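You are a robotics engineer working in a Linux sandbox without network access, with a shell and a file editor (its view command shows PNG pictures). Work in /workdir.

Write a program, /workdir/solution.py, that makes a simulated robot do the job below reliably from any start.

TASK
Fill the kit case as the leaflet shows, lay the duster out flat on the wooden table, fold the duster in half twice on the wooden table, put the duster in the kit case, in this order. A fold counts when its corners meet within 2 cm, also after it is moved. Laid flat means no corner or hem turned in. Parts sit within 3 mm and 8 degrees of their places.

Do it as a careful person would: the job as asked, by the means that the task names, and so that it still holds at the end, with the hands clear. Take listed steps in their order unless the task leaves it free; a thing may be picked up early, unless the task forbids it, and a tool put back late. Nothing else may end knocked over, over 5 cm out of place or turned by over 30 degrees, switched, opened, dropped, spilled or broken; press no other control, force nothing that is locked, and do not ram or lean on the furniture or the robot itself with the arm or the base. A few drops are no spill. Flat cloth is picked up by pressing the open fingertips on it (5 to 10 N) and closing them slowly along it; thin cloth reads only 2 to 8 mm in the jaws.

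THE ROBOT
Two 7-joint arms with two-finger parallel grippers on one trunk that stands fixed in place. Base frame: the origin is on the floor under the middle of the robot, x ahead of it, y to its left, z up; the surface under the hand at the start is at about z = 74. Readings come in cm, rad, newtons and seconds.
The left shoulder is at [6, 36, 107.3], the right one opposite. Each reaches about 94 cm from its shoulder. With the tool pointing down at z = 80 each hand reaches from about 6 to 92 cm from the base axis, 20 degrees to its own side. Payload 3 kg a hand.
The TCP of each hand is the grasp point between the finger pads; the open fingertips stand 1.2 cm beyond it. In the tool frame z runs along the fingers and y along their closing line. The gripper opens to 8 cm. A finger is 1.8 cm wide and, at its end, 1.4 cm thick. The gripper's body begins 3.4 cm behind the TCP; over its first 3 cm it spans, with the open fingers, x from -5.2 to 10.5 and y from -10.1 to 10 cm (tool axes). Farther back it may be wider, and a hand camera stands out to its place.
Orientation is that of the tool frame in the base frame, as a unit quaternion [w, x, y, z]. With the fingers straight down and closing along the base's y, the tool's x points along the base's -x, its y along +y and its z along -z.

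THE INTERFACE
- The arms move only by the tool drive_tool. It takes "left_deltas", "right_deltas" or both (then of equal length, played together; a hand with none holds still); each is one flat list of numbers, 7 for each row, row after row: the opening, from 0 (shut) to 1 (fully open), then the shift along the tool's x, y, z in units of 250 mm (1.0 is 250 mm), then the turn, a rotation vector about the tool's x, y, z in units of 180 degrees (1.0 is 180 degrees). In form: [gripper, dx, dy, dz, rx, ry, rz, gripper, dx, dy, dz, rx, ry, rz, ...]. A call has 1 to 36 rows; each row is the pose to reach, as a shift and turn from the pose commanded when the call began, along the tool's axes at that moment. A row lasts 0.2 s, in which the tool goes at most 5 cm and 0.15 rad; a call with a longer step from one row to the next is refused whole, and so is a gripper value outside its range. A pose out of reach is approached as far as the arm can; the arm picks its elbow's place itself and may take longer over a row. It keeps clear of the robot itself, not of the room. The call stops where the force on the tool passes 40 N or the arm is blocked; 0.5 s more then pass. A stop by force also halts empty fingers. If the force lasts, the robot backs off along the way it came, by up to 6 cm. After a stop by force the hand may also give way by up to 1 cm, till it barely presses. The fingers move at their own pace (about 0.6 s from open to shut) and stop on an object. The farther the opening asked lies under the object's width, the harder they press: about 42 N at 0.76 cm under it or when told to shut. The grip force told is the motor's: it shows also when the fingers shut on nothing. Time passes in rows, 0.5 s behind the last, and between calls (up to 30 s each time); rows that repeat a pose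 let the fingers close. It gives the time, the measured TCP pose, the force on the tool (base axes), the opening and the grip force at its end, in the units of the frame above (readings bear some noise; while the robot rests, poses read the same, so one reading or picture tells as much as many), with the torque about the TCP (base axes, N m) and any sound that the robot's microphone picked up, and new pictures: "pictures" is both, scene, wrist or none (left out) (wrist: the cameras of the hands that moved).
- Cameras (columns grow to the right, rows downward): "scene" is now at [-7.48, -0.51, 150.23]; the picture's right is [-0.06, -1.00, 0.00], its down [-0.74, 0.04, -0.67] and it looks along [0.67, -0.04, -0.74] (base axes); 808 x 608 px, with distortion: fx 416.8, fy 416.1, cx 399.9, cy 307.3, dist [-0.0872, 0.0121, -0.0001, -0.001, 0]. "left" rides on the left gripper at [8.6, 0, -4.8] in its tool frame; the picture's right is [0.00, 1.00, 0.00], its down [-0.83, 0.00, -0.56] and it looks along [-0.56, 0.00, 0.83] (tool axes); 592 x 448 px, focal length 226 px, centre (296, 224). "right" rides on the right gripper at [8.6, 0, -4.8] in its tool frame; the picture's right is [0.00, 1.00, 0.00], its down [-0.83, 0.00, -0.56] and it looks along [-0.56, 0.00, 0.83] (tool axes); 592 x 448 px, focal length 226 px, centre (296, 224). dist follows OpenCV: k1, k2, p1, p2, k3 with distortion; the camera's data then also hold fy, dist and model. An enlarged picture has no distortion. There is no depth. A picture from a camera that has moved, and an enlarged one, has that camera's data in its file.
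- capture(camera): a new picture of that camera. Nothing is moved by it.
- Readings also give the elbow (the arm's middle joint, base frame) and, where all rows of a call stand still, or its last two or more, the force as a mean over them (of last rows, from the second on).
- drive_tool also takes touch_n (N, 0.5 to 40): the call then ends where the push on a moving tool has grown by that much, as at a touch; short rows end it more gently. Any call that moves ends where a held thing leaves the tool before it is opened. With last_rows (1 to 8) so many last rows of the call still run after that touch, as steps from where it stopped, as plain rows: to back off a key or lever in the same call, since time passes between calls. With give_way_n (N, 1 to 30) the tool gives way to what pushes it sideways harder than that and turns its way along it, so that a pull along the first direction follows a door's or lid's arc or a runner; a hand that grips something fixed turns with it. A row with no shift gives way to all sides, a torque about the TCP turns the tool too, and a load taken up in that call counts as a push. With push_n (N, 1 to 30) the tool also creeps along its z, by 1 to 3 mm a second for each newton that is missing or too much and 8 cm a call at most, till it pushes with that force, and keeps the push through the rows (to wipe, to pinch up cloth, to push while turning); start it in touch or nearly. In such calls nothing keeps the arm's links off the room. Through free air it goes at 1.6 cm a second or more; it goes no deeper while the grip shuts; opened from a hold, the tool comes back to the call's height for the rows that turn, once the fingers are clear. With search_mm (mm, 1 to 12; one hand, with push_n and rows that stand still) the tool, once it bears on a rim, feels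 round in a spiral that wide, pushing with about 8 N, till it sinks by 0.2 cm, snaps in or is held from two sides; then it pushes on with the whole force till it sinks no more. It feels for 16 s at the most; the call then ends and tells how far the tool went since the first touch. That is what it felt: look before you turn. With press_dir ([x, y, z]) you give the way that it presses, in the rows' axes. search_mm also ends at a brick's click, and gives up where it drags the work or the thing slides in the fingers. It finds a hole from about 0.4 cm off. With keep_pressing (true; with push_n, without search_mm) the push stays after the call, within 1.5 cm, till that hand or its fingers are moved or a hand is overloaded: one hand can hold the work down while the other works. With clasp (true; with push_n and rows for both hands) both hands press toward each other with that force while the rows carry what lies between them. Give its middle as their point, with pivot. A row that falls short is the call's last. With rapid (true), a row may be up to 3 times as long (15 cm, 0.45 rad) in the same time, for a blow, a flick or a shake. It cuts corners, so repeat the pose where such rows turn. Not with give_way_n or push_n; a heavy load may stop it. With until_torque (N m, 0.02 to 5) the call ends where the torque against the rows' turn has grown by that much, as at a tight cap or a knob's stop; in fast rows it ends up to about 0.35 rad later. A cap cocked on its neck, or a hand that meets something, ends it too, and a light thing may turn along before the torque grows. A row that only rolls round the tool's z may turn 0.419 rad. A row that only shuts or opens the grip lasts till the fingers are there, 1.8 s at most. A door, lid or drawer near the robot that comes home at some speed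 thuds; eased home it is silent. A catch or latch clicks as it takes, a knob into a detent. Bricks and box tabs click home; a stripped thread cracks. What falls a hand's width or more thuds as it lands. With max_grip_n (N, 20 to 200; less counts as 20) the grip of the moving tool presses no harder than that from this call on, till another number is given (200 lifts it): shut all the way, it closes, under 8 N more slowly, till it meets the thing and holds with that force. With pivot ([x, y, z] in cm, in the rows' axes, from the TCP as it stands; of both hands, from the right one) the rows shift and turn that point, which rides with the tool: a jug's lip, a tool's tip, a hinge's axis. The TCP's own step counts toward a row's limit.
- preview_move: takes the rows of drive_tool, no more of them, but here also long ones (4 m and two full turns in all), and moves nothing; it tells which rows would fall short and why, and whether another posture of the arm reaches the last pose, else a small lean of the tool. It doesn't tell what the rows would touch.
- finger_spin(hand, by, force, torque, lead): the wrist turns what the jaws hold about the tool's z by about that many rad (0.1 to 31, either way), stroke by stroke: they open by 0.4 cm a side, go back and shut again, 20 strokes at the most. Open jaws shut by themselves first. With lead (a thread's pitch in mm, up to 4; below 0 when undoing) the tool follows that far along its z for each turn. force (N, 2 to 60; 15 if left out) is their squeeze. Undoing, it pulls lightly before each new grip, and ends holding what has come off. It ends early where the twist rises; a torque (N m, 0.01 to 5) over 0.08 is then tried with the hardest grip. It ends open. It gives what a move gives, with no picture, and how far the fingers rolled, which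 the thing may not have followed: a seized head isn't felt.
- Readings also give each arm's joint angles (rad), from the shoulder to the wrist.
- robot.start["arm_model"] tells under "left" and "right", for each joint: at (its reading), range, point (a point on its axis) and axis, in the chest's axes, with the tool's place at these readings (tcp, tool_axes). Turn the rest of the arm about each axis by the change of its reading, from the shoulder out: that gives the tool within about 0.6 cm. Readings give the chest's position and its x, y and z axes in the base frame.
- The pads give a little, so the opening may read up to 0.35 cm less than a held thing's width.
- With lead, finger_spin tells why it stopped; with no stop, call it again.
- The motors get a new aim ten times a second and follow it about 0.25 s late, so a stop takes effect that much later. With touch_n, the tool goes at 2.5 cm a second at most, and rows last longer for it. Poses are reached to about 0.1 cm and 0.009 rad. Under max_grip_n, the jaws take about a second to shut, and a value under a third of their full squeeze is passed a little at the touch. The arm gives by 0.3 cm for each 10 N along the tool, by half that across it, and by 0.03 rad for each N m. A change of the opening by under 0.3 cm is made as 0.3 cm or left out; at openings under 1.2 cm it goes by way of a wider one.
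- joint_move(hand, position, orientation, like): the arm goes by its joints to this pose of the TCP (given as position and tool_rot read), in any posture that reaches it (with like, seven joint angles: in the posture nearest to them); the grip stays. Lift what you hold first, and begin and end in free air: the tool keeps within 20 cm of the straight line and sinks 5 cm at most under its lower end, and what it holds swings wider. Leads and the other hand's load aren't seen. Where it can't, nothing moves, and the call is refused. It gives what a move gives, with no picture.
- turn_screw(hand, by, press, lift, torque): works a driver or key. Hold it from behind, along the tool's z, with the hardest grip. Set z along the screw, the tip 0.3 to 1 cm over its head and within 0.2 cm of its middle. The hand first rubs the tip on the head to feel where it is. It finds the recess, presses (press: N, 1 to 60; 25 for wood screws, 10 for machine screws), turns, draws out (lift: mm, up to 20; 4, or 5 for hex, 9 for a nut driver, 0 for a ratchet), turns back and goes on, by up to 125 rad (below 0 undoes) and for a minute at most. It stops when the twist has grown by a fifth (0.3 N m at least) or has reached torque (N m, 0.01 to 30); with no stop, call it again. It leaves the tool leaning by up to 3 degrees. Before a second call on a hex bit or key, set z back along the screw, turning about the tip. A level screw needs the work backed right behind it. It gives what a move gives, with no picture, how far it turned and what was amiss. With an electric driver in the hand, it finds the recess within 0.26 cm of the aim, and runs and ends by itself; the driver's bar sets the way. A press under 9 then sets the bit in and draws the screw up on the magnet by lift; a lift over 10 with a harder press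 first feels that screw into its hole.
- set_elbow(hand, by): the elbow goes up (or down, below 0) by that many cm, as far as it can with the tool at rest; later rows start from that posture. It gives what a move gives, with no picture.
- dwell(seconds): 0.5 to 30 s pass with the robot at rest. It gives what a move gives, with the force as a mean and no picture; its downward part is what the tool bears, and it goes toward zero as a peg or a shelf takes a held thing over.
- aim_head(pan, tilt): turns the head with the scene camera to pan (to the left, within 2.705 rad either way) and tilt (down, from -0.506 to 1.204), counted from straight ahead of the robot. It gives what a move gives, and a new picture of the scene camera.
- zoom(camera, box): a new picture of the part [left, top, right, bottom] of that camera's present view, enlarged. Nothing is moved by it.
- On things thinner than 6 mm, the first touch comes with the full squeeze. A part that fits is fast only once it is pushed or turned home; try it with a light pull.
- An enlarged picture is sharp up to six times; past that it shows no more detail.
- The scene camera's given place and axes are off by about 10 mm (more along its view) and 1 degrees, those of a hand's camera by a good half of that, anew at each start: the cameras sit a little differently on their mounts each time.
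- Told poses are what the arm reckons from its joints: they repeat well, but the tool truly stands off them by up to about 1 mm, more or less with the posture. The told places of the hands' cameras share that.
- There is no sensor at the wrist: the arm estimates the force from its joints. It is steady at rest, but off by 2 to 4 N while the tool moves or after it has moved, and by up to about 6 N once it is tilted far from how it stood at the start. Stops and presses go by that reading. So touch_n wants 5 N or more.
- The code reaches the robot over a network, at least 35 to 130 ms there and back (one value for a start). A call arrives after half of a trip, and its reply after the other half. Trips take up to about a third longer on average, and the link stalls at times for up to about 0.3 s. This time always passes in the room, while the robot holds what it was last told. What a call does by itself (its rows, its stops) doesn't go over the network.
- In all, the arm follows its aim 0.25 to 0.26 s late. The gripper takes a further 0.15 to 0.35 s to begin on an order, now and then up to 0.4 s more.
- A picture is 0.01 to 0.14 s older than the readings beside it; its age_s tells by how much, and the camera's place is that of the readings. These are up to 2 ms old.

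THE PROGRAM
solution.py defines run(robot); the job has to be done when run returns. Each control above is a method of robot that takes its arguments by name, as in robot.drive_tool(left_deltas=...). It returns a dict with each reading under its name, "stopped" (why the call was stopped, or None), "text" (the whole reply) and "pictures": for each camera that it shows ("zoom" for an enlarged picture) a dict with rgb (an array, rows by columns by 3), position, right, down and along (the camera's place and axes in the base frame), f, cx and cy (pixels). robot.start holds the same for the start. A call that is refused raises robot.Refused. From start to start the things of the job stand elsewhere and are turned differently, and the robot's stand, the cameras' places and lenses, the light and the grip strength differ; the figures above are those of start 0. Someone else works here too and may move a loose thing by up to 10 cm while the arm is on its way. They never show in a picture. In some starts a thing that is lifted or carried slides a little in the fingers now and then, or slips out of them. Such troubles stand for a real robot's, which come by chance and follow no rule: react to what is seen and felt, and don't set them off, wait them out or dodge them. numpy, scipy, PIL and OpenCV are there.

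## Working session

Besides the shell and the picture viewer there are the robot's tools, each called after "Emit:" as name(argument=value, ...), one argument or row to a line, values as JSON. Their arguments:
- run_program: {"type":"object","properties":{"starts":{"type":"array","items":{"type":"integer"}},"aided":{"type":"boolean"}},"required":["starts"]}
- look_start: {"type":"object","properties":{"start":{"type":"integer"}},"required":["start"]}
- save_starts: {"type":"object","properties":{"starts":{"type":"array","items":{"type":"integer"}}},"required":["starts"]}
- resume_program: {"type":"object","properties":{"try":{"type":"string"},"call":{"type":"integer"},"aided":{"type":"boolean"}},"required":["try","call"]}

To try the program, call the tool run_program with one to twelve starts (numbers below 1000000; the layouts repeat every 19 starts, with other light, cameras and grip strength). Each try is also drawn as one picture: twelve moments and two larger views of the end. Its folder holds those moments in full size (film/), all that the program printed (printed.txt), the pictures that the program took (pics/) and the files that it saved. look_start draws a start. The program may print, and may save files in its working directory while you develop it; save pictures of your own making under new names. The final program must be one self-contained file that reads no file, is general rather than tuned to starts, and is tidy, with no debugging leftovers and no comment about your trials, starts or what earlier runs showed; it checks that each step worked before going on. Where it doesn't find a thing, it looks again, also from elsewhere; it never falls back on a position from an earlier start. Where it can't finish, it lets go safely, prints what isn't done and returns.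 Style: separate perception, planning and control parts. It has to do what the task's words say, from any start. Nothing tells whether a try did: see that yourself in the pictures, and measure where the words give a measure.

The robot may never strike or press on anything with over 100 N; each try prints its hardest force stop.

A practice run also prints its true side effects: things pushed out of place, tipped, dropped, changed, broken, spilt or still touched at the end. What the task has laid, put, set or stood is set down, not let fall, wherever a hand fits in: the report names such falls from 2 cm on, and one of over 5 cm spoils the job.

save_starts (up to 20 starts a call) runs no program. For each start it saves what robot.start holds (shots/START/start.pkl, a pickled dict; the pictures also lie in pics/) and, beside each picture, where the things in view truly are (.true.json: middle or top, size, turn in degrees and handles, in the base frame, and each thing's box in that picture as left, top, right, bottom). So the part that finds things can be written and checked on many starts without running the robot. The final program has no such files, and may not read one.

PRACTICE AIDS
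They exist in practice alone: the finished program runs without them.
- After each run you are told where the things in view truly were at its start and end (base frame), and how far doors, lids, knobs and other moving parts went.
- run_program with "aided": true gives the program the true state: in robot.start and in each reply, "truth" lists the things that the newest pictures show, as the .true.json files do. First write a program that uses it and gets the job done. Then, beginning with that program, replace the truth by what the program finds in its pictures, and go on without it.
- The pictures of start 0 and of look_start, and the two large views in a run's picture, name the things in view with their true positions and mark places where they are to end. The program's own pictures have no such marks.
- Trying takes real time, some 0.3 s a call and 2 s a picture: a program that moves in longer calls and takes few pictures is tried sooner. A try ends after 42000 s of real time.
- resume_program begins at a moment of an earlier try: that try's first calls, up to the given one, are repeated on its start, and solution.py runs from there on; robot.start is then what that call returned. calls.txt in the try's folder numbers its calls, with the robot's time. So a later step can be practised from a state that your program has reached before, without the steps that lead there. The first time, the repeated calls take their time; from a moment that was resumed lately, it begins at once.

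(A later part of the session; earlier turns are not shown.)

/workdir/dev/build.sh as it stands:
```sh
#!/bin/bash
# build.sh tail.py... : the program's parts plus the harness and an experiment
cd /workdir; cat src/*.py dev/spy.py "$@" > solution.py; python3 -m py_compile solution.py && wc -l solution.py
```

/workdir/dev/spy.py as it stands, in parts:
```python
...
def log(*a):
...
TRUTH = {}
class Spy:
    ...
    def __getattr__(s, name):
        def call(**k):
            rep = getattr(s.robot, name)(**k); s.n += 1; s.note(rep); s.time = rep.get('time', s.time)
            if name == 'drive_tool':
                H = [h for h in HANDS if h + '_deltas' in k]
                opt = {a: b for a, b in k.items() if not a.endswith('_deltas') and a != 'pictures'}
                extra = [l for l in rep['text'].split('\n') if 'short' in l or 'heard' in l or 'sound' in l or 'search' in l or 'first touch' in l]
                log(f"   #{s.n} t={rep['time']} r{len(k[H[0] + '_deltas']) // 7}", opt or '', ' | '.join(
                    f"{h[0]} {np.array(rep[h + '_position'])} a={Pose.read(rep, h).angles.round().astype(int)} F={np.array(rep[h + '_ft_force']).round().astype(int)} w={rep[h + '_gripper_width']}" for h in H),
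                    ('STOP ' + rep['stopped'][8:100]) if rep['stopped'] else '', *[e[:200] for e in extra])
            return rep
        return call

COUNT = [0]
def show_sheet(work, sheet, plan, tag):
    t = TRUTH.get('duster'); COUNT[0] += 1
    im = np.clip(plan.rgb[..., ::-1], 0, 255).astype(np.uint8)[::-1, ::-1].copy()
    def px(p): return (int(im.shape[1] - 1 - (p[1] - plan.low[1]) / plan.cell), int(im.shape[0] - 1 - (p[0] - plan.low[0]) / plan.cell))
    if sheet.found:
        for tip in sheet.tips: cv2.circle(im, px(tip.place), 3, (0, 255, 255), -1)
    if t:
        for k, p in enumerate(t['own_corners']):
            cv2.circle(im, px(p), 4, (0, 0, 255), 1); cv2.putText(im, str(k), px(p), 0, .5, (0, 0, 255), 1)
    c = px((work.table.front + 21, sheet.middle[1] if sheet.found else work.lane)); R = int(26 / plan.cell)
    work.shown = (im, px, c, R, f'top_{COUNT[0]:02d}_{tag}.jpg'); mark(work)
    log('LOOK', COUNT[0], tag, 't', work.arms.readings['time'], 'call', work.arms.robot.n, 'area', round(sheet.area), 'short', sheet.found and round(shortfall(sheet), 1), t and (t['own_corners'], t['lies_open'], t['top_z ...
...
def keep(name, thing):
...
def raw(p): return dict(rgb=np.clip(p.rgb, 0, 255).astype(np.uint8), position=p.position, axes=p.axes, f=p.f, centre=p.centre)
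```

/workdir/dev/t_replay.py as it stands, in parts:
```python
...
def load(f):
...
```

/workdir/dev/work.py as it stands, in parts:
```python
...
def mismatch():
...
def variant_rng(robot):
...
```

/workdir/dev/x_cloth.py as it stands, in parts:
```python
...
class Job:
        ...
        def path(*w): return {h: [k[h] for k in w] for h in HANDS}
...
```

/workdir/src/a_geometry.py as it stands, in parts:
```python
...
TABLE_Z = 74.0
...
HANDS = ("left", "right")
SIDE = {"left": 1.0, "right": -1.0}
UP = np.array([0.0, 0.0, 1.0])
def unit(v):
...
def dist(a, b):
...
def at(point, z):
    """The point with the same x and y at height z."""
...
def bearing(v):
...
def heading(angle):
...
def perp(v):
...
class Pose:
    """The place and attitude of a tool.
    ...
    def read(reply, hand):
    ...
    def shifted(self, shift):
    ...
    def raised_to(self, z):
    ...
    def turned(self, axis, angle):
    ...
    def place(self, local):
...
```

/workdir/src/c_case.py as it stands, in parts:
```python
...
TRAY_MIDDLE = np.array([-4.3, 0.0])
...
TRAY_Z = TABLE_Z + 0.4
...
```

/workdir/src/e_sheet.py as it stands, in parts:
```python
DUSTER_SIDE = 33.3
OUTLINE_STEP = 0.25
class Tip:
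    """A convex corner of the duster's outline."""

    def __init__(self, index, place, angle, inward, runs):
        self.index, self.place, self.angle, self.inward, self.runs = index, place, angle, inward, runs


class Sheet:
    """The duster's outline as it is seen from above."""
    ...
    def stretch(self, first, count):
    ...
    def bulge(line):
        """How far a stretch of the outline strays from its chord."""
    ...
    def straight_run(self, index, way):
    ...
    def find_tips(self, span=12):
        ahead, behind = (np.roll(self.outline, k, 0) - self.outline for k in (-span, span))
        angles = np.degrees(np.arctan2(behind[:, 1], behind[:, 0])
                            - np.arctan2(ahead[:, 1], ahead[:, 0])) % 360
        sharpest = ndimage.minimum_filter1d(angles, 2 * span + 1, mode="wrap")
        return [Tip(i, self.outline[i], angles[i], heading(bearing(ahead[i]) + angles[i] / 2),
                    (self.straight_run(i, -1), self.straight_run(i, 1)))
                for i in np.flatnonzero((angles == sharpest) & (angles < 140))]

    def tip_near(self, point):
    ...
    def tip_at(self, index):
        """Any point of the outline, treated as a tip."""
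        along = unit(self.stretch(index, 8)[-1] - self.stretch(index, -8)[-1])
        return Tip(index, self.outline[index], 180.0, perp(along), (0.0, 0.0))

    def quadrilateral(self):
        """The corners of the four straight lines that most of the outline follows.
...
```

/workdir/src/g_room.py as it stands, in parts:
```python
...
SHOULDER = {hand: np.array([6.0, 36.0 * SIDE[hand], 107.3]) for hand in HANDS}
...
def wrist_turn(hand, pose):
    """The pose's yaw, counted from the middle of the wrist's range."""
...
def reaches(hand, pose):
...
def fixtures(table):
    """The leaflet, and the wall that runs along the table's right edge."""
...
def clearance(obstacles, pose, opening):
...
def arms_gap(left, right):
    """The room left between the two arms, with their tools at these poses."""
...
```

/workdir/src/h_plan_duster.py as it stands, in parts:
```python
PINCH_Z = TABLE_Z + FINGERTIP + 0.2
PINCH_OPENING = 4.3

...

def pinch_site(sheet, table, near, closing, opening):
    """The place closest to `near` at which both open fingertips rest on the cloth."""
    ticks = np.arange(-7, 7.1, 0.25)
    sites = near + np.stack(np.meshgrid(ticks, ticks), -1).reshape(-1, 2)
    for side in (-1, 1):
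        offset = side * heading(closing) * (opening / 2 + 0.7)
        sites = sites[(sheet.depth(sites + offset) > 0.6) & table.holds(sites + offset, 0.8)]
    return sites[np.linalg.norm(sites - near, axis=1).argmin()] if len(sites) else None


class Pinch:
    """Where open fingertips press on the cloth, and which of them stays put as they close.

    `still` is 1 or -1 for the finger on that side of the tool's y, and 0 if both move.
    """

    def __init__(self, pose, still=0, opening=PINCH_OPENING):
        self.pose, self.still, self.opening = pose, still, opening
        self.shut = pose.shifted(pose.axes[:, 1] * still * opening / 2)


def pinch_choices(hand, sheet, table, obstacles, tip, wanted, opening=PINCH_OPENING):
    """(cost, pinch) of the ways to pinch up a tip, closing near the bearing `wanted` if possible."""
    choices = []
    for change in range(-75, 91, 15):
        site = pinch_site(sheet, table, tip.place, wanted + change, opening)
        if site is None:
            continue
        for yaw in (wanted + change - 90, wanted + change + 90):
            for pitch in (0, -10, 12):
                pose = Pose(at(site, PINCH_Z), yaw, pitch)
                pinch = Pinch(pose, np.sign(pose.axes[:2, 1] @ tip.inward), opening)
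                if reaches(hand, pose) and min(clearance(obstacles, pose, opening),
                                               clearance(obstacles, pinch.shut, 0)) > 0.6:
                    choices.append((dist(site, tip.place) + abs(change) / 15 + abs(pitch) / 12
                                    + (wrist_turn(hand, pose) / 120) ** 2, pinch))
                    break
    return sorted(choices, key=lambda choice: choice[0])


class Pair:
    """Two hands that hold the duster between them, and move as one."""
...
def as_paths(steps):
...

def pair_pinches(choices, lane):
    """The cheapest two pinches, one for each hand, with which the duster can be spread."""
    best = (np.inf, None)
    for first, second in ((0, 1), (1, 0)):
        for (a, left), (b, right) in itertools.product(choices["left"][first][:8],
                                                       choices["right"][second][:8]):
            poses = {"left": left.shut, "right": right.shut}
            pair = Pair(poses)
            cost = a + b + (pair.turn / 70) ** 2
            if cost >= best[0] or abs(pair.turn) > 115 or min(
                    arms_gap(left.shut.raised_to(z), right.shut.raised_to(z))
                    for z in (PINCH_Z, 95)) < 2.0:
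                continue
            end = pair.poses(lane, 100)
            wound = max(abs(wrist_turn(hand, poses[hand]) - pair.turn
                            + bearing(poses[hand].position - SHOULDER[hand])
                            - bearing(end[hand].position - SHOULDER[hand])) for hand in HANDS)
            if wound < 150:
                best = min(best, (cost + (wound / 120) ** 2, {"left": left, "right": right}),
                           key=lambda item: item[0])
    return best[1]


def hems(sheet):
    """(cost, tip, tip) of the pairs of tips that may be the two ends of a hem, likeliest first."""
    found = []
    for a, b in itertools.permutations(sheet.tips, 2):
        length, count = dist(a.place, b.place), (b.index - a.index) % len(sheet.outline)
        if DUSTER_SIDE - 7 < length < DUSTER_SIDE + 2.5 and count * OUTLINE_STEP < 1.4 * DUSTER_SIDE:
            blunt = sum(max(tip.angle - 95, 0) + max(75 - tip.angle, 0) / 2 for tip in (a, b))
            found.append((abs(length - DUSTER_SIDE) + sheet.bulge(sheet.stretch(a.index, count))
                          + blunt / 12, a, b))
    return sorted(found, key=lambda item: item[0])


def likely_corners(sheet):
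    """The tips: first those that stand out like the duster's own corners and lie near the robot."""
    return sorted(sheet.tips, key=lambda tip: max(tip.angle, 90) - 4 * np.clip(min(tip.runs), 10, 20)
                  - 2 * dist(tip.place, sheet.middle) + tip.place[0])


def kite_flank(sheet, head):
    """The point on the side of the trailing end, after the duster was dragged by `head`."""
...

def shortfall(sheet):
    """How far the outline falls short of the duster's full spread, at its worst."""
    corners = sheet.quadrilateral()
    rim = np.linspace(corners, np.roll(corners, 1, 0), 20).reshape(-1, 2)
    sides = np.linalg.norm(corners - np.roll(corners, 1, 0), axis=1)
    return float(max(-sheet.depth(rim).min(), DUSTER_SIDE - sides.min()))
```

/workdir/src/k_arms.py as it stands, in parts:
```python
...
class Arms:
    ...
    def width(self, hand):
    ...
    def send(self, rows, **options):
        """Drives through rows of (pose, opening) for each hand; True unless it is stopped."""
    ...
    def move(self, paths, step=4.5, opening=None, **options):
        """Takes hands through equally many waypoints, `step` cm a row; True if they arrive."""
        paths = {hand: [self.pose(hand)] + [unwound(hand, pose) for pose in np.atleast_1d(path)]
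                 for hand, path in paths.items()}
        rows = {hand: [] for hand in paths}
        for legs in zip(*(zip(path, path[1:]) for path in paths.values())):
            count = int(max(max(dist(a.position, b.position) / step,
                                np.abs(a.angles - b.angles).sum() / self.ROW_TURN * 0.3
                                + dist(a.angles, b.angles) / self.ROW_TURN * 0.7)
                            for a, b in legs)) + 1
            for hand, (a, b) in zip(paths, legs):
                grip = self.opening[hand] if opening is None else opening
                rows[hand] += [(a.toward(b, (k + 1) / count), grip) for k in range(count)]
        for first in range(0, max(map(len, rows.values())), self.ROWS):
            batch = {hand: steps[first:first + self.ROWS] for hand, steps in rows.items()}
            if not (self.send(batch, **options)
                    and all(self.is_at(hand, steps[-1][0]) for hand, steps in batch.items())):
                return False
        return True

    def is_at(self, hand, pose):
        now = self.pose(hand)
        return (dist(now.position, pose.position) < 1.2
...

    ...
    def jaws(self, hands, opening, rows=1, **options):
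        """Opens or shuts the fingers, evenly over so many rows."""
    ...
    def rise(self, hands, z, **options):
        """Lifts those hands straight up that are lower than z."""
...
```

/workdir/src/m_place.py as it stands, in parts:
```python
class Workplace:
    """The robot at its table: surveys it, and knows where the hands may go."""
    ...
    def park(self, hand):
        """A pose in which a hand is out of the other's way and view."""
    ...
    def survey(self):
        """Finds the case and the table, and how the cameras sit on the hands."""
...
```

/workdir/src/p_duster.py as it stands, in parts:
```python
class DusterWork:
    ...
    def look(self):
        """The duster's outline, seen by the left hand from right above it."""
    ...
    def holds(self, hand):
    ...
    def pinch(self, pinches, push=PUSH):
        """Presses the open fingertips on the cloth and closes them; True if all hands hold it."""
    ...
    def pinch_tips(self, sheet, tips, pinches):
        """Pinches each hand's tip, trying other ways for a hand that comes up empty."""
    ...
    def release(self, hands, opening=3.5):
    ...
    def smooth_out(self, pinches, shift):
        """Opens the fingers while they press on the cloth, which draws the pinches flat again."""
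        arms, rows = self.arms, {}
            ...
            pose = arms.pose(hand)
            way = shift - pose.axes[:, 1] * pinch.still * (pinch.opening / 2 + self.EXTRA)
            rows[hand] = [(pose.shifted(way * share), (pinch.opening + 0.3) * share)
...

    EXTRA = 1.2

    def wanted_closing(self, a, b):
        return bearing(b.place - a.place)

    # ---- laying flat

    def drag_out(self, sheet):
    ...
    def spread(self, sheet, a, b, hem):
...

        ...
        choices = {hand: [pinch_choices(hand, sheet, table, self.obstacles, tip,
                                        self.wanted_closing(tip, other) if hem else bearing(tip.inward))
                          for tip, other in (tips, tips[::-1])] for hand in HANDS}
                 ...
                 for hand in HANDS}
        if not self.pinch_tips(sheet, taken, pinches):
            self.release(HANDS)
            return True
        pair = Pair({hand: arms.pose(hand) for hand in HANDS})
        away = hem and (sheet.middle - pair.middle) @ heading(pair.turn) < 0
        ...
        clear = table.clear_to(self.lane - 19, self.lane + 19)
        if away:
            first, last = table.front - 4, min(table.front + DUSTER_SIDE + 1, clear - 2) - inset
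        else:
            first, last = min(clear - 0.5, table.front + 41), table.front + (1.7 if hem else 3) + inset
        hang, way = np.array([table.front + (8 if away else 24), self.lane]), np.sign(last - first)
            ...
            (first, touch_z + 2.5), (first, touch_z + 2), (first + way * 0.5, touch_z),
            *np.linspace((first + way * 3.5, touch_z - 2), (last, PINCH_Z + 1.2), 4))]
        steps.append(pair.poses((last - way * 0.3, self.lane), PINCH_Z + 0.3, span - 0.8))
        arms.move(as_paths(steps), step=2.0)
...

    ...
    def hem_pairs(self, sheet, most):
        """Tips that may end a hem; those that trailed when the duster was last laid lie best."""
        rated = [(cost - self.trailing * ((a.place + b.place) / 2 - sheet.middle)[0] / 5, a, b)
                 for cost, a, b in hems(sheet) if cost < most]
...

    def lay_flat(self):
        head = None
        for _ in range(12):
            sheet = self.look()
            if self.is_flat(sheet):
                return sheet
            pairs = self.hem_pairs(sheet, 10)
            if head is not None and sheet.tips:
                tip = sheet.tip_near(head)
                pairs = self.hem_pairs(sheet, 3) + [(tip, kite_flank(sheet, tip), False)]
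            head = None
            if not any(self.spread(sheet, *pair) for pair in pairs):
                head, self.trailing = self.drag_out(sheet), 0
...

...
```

```bash
cd /workdir && python3 - <<'E'
import re
def sub(f, a, b):
    s=open(f).read(); assert s.count(a)==1,(f,a,s.count(a)); open(f,'w').write(s.replace(a,b))
f='src/e_sheet.py'
sub(f,'''    """A convex corner of the duster's outline."""

    def __init__(self, index, place, angle, inward, runs):
        self.index, self.place, self.angle, self.inward, self.runs = index, place, angle, inward, runs
''','''    """A convex corner of the duster's outline; `crisp` if two hems lie flat and meet in it."""

    def __init__(self, index, place, angle, inward, runs=(0.0, 0.0), crisp=False):
        self.index, self.place, self.angle, self.inward = index, place, angle, inward
        self.runs, self.crisp = runs, crisp
''')
sub(f,'''                    (self.straight_run(i, -1), self.straight_run(i, 1)))
                for i in np.flatnonzero((angles == sharpest) & (angles < 140))]
''','''                    (self.straight_run(i, -1), self.straight_run(i, 1)), self.is_crisp(i))
                for i in np.flatnonzero((angles == sharpest) & (angles < 140))]

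    def is_crisp(self, index):
        sides = [self.stretch(index + 4 * way, 28 * way) for way in (-1, 1)]
        ways = [unit(side[-6:].mean(0) - side[:6].mean(0)) for side in sides]
        across = [side @ perp(way) for side, way in zip(sides, ways)]
        if max(np.abs(values - values.mean()).max() for values in across) > 0.19 or abs(
                ways[0] @ ways[1]) > 0.3:
            return False
        apex = np.linalg.solve([perp(way) for way in ways], [values.mean() for values in across])
        return dist(apex, self.outline[index]) < 0.55
''')
sub(f,"return Tip(index, self.outline[index], 180.0, perp(along), (0.0, 0.0))","return Tip(index, self.outline[index], 180.0, perp(along))")
sub(f,'''        """Any point of the outline, treated as a tip."""
''','''        """Any point of the outline, treated as a tip."""
        index %= len(self.outline)
''')

f='src/h_plan_duster.py'
s=open(f).read()
a=s.index('def pinch_site'); b=s.index('class Pinch:')
s=s[:a]+'''def pinch_site(sheet, table, tip, closing, opening, overlap):
    """The place nearest a tip for open fingers, the outer of which covers `overlap` of cloth."""
    ticks = np.arange(-7, 7.1, 0.15)
    sites = tip.place + np.stack(np.meshgrid(ticks, ticks), -1).reshape(-1, 2)
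    inward = heading(closing) * (1 if heading(closing) @ tip.inward > 0 else -1)
    for along, depth in ((opening / 2 + 0.7, 1.0), (0.0, 1.0), (-opening / 2, overlap)):
        sites = sites[sheet.depth(sites + inward * along) > depth]
    sites = sites[table.holds(sites + inward * opening / 2, 0.8) & table.holds(sites - inward * opening / 2, 0.8)]
    return sites[np.linalg.norm(sites - tip.place, axis=1).argmin()] if len(sites) else None


'''+s[b:]
s=s.replace("PINCH_OPENING = 4.3","PINCH_OPENING = 5.0")
s=s.replace("def pinch_choices(hand, sheet, table, obstacles, tip, wanted, opening=PINCH_OPENING):","def pinch_choices(hand, sheet, table, obstacles, tip, wanted, opening=PINCH_OPENING, overlap=1.0):")
s=s.replace("site = pinch_site(sheet, table, tip.place, wanted + change, opening)","site = pinch_site(sheet, table, tip, wanted + change, opening, overlap)")
s=s.replace("dist(site, tip.place) + abs(change) / 15 + abs(pitch) / 12","dist(site, tip.place) + abs(change) / 12 + abs(pitch) / 12")
a=s.index('def pair_pinches'); b=s.index('def likely_corners')
s=s[:a]+'''def pair_pinches(choices, lane):
    """The cheapest two pinches, one for each hand, with which the duster can be spread."""
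    rated = []
    for first, second in ((0, 1), (1, 0)):
        for (a, left), (b, right) in itertools.product(choices["left"][first][:14],
                                                       choices["right"][second][:14]):
            poses = {"left": left.shut, "right": right.shut}
            pair = Pair(poses)
            wound = max(abs(wrist_turn(hand, poses[hand]) - pair.turn
                            + bearing(poses[hand].position - SHOULDER[hand])
                            - bearing(at(lane + [0, SIDE[hand] * pair.span / 2], 0) - SHOULDER[hand]))
                        for hand in HANDS)
            if abs(pair.turn) < 115 and wound < 150:
                rated.append((a + b + (pair.turn / 70) ** 2 + (wound / 120) ** 2, left, right))
    for _, left, right in sorted(rated, key=lambda item: item[0]):
        if all(arms_gap(left.shut.raised_to(z), right.shut.raised_to(z)) > 1.3 for z in (PINCH_Z, 95)):
            return {"left": left, "right": right}
    return None


def hems(sheet):
    """(cost, tip, tip) of the stretches of the outline that may be hems, likeliest first."""
    ends = [sheet.tip_at(tip.index + way * int(run / OUTLINE_STEP - 3))
            for tip in sheet.tips if tip.crisp for way, run in zip((-1, 1), tip.runs)]
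    ends = [end for end in ends if dist(end.place, sheet.tip_near(end.place).place) > 4]
    found = []
    for a, b in itertools.permutations(sheet.tips + ends, 2):
        length, count = dist(a.place, b.place), (b.index - a.index) % len(sheet.outline)
        crisp = a.crisp + b.crisp
        if (DUSTER_SIDE - (14 if crisp else 7) < length < DUSTER_SIDE + 2.5
                and count * OUTLINE_STEP < 1.4 * length):
            blunt = sum(np.clip(tip.angle - 95, 0, 45) + max(75 - tip.angle, 0) / 2 for tip in (a, b))
            found.append((abs(length - DUSTER_SIDE) * (0.5 if crisp else 1) + blunt / 12 - 6 * crisp
                          + sheet.bulge(sheet.stretch(a.index, count)), a, b))
    return sorted(found, key=lambda item: item[0])


'''+s[b:]
s=s.replace("key=lambda tip: max(tip.angle, 90) - 4","key=lambda tip: max(tip.angle, 90) - 40 * tip.crisp - 4")
a=s.index('def shortfall')
s=s[:a]+'''def shortfall(sheet):
    """How far the outline falls short of the duster's full spread, at its worst."""
    corners = sheet.quadrilateral()
    rim = np.linspace(corners, np.roll(corners, 1, 0), 20).reshape(-1, 2)
    sides = np.linalg.norm(corners - np.roll(corners, 1, 0), axis=1)
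    return float(max(-sheet.depth(rim).min(), (DUSTER_SIDE - sides.min()) * 0.6))
'''
open(f,'w').write(s)

f='src/k_arms.py'
sub(f,'''        paths = {hand: [self.pose(hand)] + [unwound''','''        for hand in paths:
            self.lift_elbow(hand)
        paths = {hand: [self.pose(hand)] + [unwound''')
sub(f,'''    def is_at(self''','''    def lift_elbow(self, hand):
        """Brings an elbow back up that has wandered aside, so that it stays clear of the room."""
        pose = self.pose(hand)
        aside = perp(unit((pose.place([0, 0, -20.7]) - SHOULDER[hand])[:2]))
        if pose.position[2] > 81 and abs((self.readings[hand + "_elbow"] - SHOULDER[hand])[:2] @ aside) > 9:
            try:
                self.readings.update(self.robot.set_elbow(hand=hand, by=20))
            except self.robot.Refused:
                pass

    def is_at(self''')

f='src/p_duster.py'
s=open(f).read()
a=s.index('    def wanted_closing'); b=s.index('    # ---- laying flat')
s=s[:a]+"    CORNER, INWARD = (5.0, 0.4), 1.0\n\n"+s[b:]
s=s.replace('''                                        self.wanted_closing(tip, other) if hem else bearing(tip.inward))''','''                                        bearing(other.place - tip.place if hem else tip.inward),
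                                        *(self.CORNER if hem else ()))''')
s=s.replace('''        if not self.pinch_tips(sheet, taken, pinches):
            self.release(HANDS)
            return True
''','''        if sheet.area > 950:
            if not self.pinch(pinches):
                self.smooth_out(pinches, np.zeros(3))
                return True
        elif not self.pinch_tips(sheet, taken, pinches):
            self.release(HANDS)
            return True
''')
s=s.replace('''        if away:
            first, last = table.front - 4, min(table.front + DUSTER_SIDE + 1, clear - 2) - inset
        else:
''','''        first, last = table.front - 4, min(table.front + DUSTER_SIDE + 3, clear - 1.5) - inset
        away = away and all(reaches(hand, pose) and clearance(self.obstacles, pose, 5) > 0.5 for hand, pose
                            in pair.poses((last + 0.6, self.lane), PINCH_Z, pair.span + 6).items())
        if not away:
''')
s=s.replace("(last, PINCH_Z + 1.2), 4))]","(last - way * 0.5, PINCH_Z + 2), 4))]")
s=s.replace("pair.poses((last - way * 0.3, self.lane), PINCH_Z + 0.3, span - 0.8))","pair.poses((last - way * 0.3, self.lane), PINCH_Z + 0.3, span - 2 * self.INWARD))")
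s=s.replace("(pinch.opening / 2 + self.EXTRA)","(pinch.opening / 2 + 0.8 + self.INWARD)").replace("    EXTRA = 1.2\n\n","")
s=s.replace("        rated = [(cost - self.trailing * ((a.place + b.place) / 2 - sheet.middle)[0] / 5, a, b)","        rated = [(cost - self.trailing * ((a.place + b.place) / 2 - sheet.middle)[0] / 8, a, b)")
s=s.replace('''        head = None
        for _ in range(12):
            sheet = self.look()
            if self.is_flat(sheet):
                return sheet
            pairs = self.hem_pairs(sheet, 10)
            if head is not None and sheet.tips:
                tip = sheet.tip_near(head)
                pairs = self.hem_pairs(sheet, 3) + [(tip, kite_flank(sheet, tip), False)]
            head = None
''','''        head, best, idle = None, 0.0, 0
        for _ in range(16):
            sheet = self.look()
            if self.is_flat(sheet):
                return sheet
            best, idle = (sheet.area, 0) if sheet.area > min(best + 50, 950) else (best, idle + 1)
            pairs = self.hem_pairs(sheet, 9)
            if head is not None and sheet.tips:
                tip = sheet.tip_near(head)
                pairs = self.hem_pairs(sheet, -4) + [(tip, kite_flank(sheet, tip), False)]
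            elif idle > 2:
                pairs, best = [], 0.0
            elif idle > 1:
                pairs = pairs[1:] + pairs[:1]
            head = None
''')
open(f,'w').write(s)

f='dev/spy.py'
sub(f,'''w={rep[h + '_gripper_width']}" for h in H),''','''w={rep[h + '_gripper_width']} e={aside(rep, h)}" for h in H),''')
sub(f,'''            return rep
        return call
''','''            elif name in ('set_elbow', 'joint_move'): log(f"   #{s.n} t={rep['time']} {name}", k['hand'], aside(rep, k['hand']), rep['stopped'] or '')
            return rep
        return call
def aside(rep, h):
    n = perp(unit((Pose.read(rep, h).place([0, 0, -20.7]) - SHOULDER[h])[:2])); return round(float((rep[h + '_elbow'] - SHOULDER[h])[:2] @ n))
''')
sub(f,"rep['stopped'][8:100]","rep['stopped'][8:110]")
sub(f,"cv2.circle(im, px(tip.place), 3, (0, 255, 255), -1)","cv2.circle(im, px(tip.place), 4, (0, 255, 0) if tip.crisp else (0, 255, 255), -1)")
E
cat > dev/f3.py <<'E'
class Work(Logged):
    good = 0
    def is_flat(s, sheet):
        s.good += sheet.area > 1000
        return (s.good >= 3 and shortfall(sheet) < 0.8) or (s.good >= 5 and shortfall(sheet) < 1.4) or (COUNT[0] >= 11 and sheet.area > 1000)
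    def spread(s, sheet, a, b, hem):
        s.CORNER = [(5.6, -0.3), (5.1, 0.3), (4.6, 0.8)][rng.integers(3)]; s.INWARD = [0.4, 1.5][rng.integers(2)]
        log('LAY', round(sheet.area), hem, s.CORNER, s.INWARD, a.crisp, b.crisp)
        return super().spread(sheet, a, b, hem)
    def wipe(s, hands, way):
        a = s.arms; a.jaws(hands, 3.0)
        a.move({h: a.pose(h).shifted(way * 4.5 + UP * .2) for h in hands}, step=1); a.rise(hands, 82)
    def undo(s, pinch):
        a = s.arms; pose = a.pose('right').raised_to(PINCH_Z + .3)
        a.send({'right': [(pose.shifted(pose.axes[:, 0] * .03 * k - pose.axes[:, 1] * pinch.still * pinch.opening / 2 * sh), min(pinch.opening + .3, 8) * sh) for k, sh in enumerate((0, 0, .2, .4, .6, .8, 1))]}, push_n=5)
        a.rise(['right'], 80)

def run(robot):
    robot = Spy(robot); place = Workplace(robot); place.survey(); arms = place.arms
    global rng
    rng = variant_rng(robot)
    w = Work(place); front, lane = place.table.front, w.lane
    sheet = w.lay_flat()
    Q = sheet.quadrilateral(); mids = {'right': (Q[0] + Q[3]) / 2, 'left': (Q[1] + Q[2]) / 2}; u = unit(mids['left'] - mids['right'])
    sides = {'right': Q[0] - Q[3], 'left': Q[1] - Q[2]}
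    w.tag = 'fold1'; todo = HANDS
    for opening in (5.5, 6.5, 7.5):
        w.pinch({h: Pinch(Pose(at(mids[h] - SIDE[h] * u * 1.3, PINCH_Z), bearing(sides[h]) - SIDE[h] * 90), 0, opening) for h in todo})
        todo = [h for h in HANDS if not w.holds(h)]
        if not todo: break
    else: return w.release(HANDS)
    pair = Pair({h: arms.pose(h) for h in HANDS}); tz = PINCH_Z + 14
    steps = [pair.poses(pair.middle, tz - 3, turn=pair.turn), pair.poses(pair.middle, tz + 1.5, turn=pair.turn)] + [pair.poses((front + x, lane), z) for x, z in ((27, tz + 1.5), (26.5, tz), (23.5, tz - 2), (9, PINCH_Z + .3))]
    arms.move(as_paths(steps), step=1.8)
    w.wipe(HANDS, np.array([-1., 0, 0]))
    sheet = w.look(); log('FOLD1', mismatch())
    Q = sheet.quadrilateral(); u = unit(Q[1] + Q[2] - Q[0] - Q[3]); crease = (Q[2] + Q[3]) / 2; v = unit(Q[0] + Q[1] - Q[2] - Q[3])
    arms.move({'left': place.park('left')})
    w.tag = 'fold2'
    for k in range(8):
        d, opening, push, w.ROWS = rng.choice([2, 4, 6, 8.3]), rng.choice([5, 6.5, 8]), rng.choice([5, 9, 15]), int(rng.choice([4, 10]))
        p = Pinch(Pose(at(crease + v * d, PINCH_Z), bearing(u) - 90), 0, opening); w.pinch({'right': p}, float(push)); width = arms.width('right')
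        log('TWO', k, d, opening, push, w.ROWS, width)
        if k >= 2 and width > .42: break
        w.undo(p); robot.capture(camera='right'); log('UNDONE', mismatch())
    else: return
    w.ROWS = 5
    tz = PINCH_Z + 16.6 - opening / 2; x = front + 8 + d
    arms.move({'right': [p.pose.raised_to(tz + 7), Pose((x, lane - 14, tz + 7))]}, step=2); robot.capture(camera='scene')
    arms.move({'right': Pose((x, lane + 14, PINCH_Z + .5))}, step=1.5)
    wipe = rng.integers(2)
    def let_go(): w.wipe(['right'], np.array([0, 1., 0])) if wipe else w.release(['right'], 3)
    let_go(); w.seen_at = lane + 8
    sheet = w.look(); log('FOLD2', d, opening, 'wipe', wipe, mismatch())
    for k in range(3):
        Q = sheet.quadrilateral(); e = (Q[1] + Q[2]) / 2; out = at(unit(-perp(Q[2] - Q[1])), 0); out *= np.sign(out[1])
        D, push, roll = rng.choice([2.5, 3.5]), rng.choice([5, 9]), rng.choice([0, 6])
        arms.move({'left': place.park('left')}); w.tag = 'carry'
        pose = Pose(at(e - out[:2] * (D - .7) / 2, PINCH_Z + .4), bearing(out) - 90).turned(np.cross(UP, out), roll)
        w.pinch({'right': Pinch(pose, -1, D + .7)}, float(push)); width = arms.width('right')
        if not w.holds('right'): log('SCOOP', D, push, roll, 'missed'); w.release(['right']); sheet = w.look(); continue
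        tz = PINCH_Z + 16.6 - D; up = Pose(at(e - out[:2] * 9, tz + 3), pose.yaw)
        if k < 2: T = np.array([front + 16, lane + 8, TABLE_Z])
        else: T = place.case.place(TRAY_MIDDLE, TRAY_Z); tz += .4
        arms.move({'right': [up, up.raised_to(tz + 6), Pose((T[0], T[1] - 9, tz + 6))]}, step=2.5); robot.capture(camera='scene'); held = arms.width('right')
        arms.move({'right': [Pose((T[0], T[1] + y, z)) for y, z in ((-9, tz + 2), (-7.5, tz), (-4.5, tz - 2), (6.5, T[2] + 2.2))]}, step=1.2)
        if k < 2:
            let_go(); sheet = w.look()
        else:
            w.release(['right'], 2.5)
            arms.move({'right': Pose((T[0] + 1, T[1], 104), 0, 25)}, opening=8); pic = w.eyes.look('right')
            plan = w.plan(pic, 74.8); show_sheet(w, Sheet(plan, .3), plan, 'tray'); keep('tray', dict(picture=raw(pic), truth=TRUTH.get('duster')))
        log('SCOOP', k, D, push, roll, width, held, mismatch())
E
dev/build.sh dev/work.py dev/f3.py && cat > dev/t_pairs.py <<'E'
import sys; sys.path.insert(0,'dev')
from t_replay import *
for f in sorted(glob.glob('runs/010_start[013]/look0[3-9].pkl')):
    D, T, pic, s = load(f); H = hems(s); t0 = time.time(); out = None
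    if H:
        c, a, b = H[0]
        ch = {h: [pinch_choices(h, s, T, fixtures(T), t, bearing(b.place - a.place),5.1,.3) for t in (a, b)] for h in HANDS}
        pp = pair_pinches(ch, np.array([T.front + 18, 5]))
        C=np.array(D['truth']['own_corners'])[:,:2]
        out = round(c,1), [(int(np.linalg.norm(C-t.place,axis=1).argmin()),round(float(np.linalg.norm(C-t.place,axis=1).min()),1),bool(t.crisp)) for t in (a,b)], pp and [p.pose.angles[:2].round() for p in pp.values()] + [round(dist(pp['left'].shut.position, pp['right'].shut.position), 1)]
    print(f[9:], round(s.area), round(shortfall(s), 1), out, round(time.time() - t0, 1))
E
python3 dev/t_pairs.py
```

```text
1334 solution.py
start0/look03.pkl 408 8.7 (np.float64(6.0), [(1, 5.6, False), (3, 7.1, False)], [array([1., 0.]), array([1., 0.]), 27.3]) 0.1
start0/look04.pkl 379 9.6 (np.float64(5.6), [(2, 4.0, False), (1, 0.1, False)], [array([17.,  0.]), array([17.,  0.]), 23.6]) 0.1
start0/look05.pkl 679 9.1 (np.float64(-7.2), [(2, 0.6, True), (3, 4.6, True)], [array([-113.,    0.]), array([22.,  0.]), 18.2]) 0.1
start0/look06.pkl 703 8.8 (np.float64(-7.8), [(2, 0.5, True), (3, 4.6, True)], [array([-132.,    0.]), array([33.,  0.]), 18.3]) 0.1
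start0/look07.pkl 739 8.6 (np.float64(-1.6), [(1, 1.3, False), (2, 0.6, True)], [array([-70.,   0.]), array([-25.,   0.]), 21.2]) 0.1
start0/look08.pkl 782 8.3 (np.float64(-2.1), [(0, 12.2, True), (1, 1.3, False)], [array([2., 0.]), array([2., 0.]), 23.7]) 0.1
start0/look09.pkl 1077 3.0 (np.float64(-3.8), [(0, 0.8, True), (1, 0.7, False)], [array([-30.,   0.]), array([0., 0.]), 22.4]) 0.1
start1/look03.pkl 347 15.3 (np.float64(0.8), [(0, 0.5, True), (1, 0.4, False)], [array([-2.,  0.]), array([178.,   0.]), 16.1]) 0.1
start1/look04.pkl 394 13.1 (np.float64(-0.8), [(2, 0.5, True), (1, 1.0, False)], [array([-24.,   0.]), array([36.,  0.]), 18.9]) 0.1
start1/look05.pkl 445 13.8 (np.float64(4.8), [(1, 0.6, False), (3, 0.6, False)], [array([-53.,   0.]), array([-233.,    0.]), 25.8]) 0.1
start1/look06.pkl 457 12.0 (np.float64(9.1), [(2, 6.9, False), (1, 2.9, False)], [array([212.,   0.]), array([62.,  0.]), 21.5]) 0.1
start1/look07.pkl 464 11.3 (np.float64(6.6), [(1, 3.7, False), (3, 0.7, False)], [array([-42.,   0.]), array([-222.,    0.]), 28.4]) 0.1
start1/look08.pkl 593 10.3 (np.float64(-3.1), [(3, 0.8, False), (2, 0.4, True)], [array([-90.,   0.]), array([120.,   0.]), 21.5]) 0.1
start1/look09.pkl 870 6.1 (np.float64(-10.7), [(2, 0.6, True), (1, 0.7, True)], [array([-82.,   0.]), array([-262.,  -10.]), 21.8]) 0.1
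start3/look03.pkl 470 19.3 (np.float64(-2.1), [(3, 2.5, False), (2, 0.6, True)], [array([-47.,   0.]), array([-2.,  0.]), 18.3]) 0.2
start3/look04.pkl 895 4.3 (np.float64(-4.7), [(2, 0.9, False), (1, 0.6, True)], None) 0.2
start3/look05.pkl 1041 1.1 (np.float64(-4.4), [(3, 0.6, False), (2, 0.7, True)], [array([2., 0.]), array([2., 0.]), 22.0]) 0.1
start3/look06.pkl 1098 0.5 (np.float64(-10.7), [(3, 0.7, True), (2, 0.7, True)], [array([5., 0.]), array([5., 0.]), 22.2]) 0.1
start3/look07.pkl 554 10.1 (np.float64(-11.6), [(1, 16.2, True), (0, 15.9, True)], [array([1., 0.]), array([1., 0.]), 22.8]) 0.1
start3/look08.pkl 365 8.7 (np.float64(-1.1), [(0, 0.4, True), (2, 12.9, True)], [array([-35.,   0.]), array([130.,   0.]), 17.1]) 0.2
```

```bash
cd /workdir && sed -i 's/s.INWARD = \[0.4, 1.5\]\[rng.integers(2)\]/s.ROWS = [4, 10][rng.integers(2)]/; s/s.CORNER, s.INWARD, a.crisp/s.CORNER, s.ROWS, a.crisp/' dev/f3.py && sed -i 's/CORNER, INWARD = (5.0, 0.4), 1.0/CORNER, INWARD = (5.0, 0.4), 0.3/' src/p_duster.py && sed -i "s/    w.tag = 'fold1'; todo = HANDS/    w.tag = 'fold1'; todo = HANDS; w.ROWS = 5/" dev/f3.py && dev/build.sh dev/work.py dev/f3.py
```

```text
1334 solution.py
```

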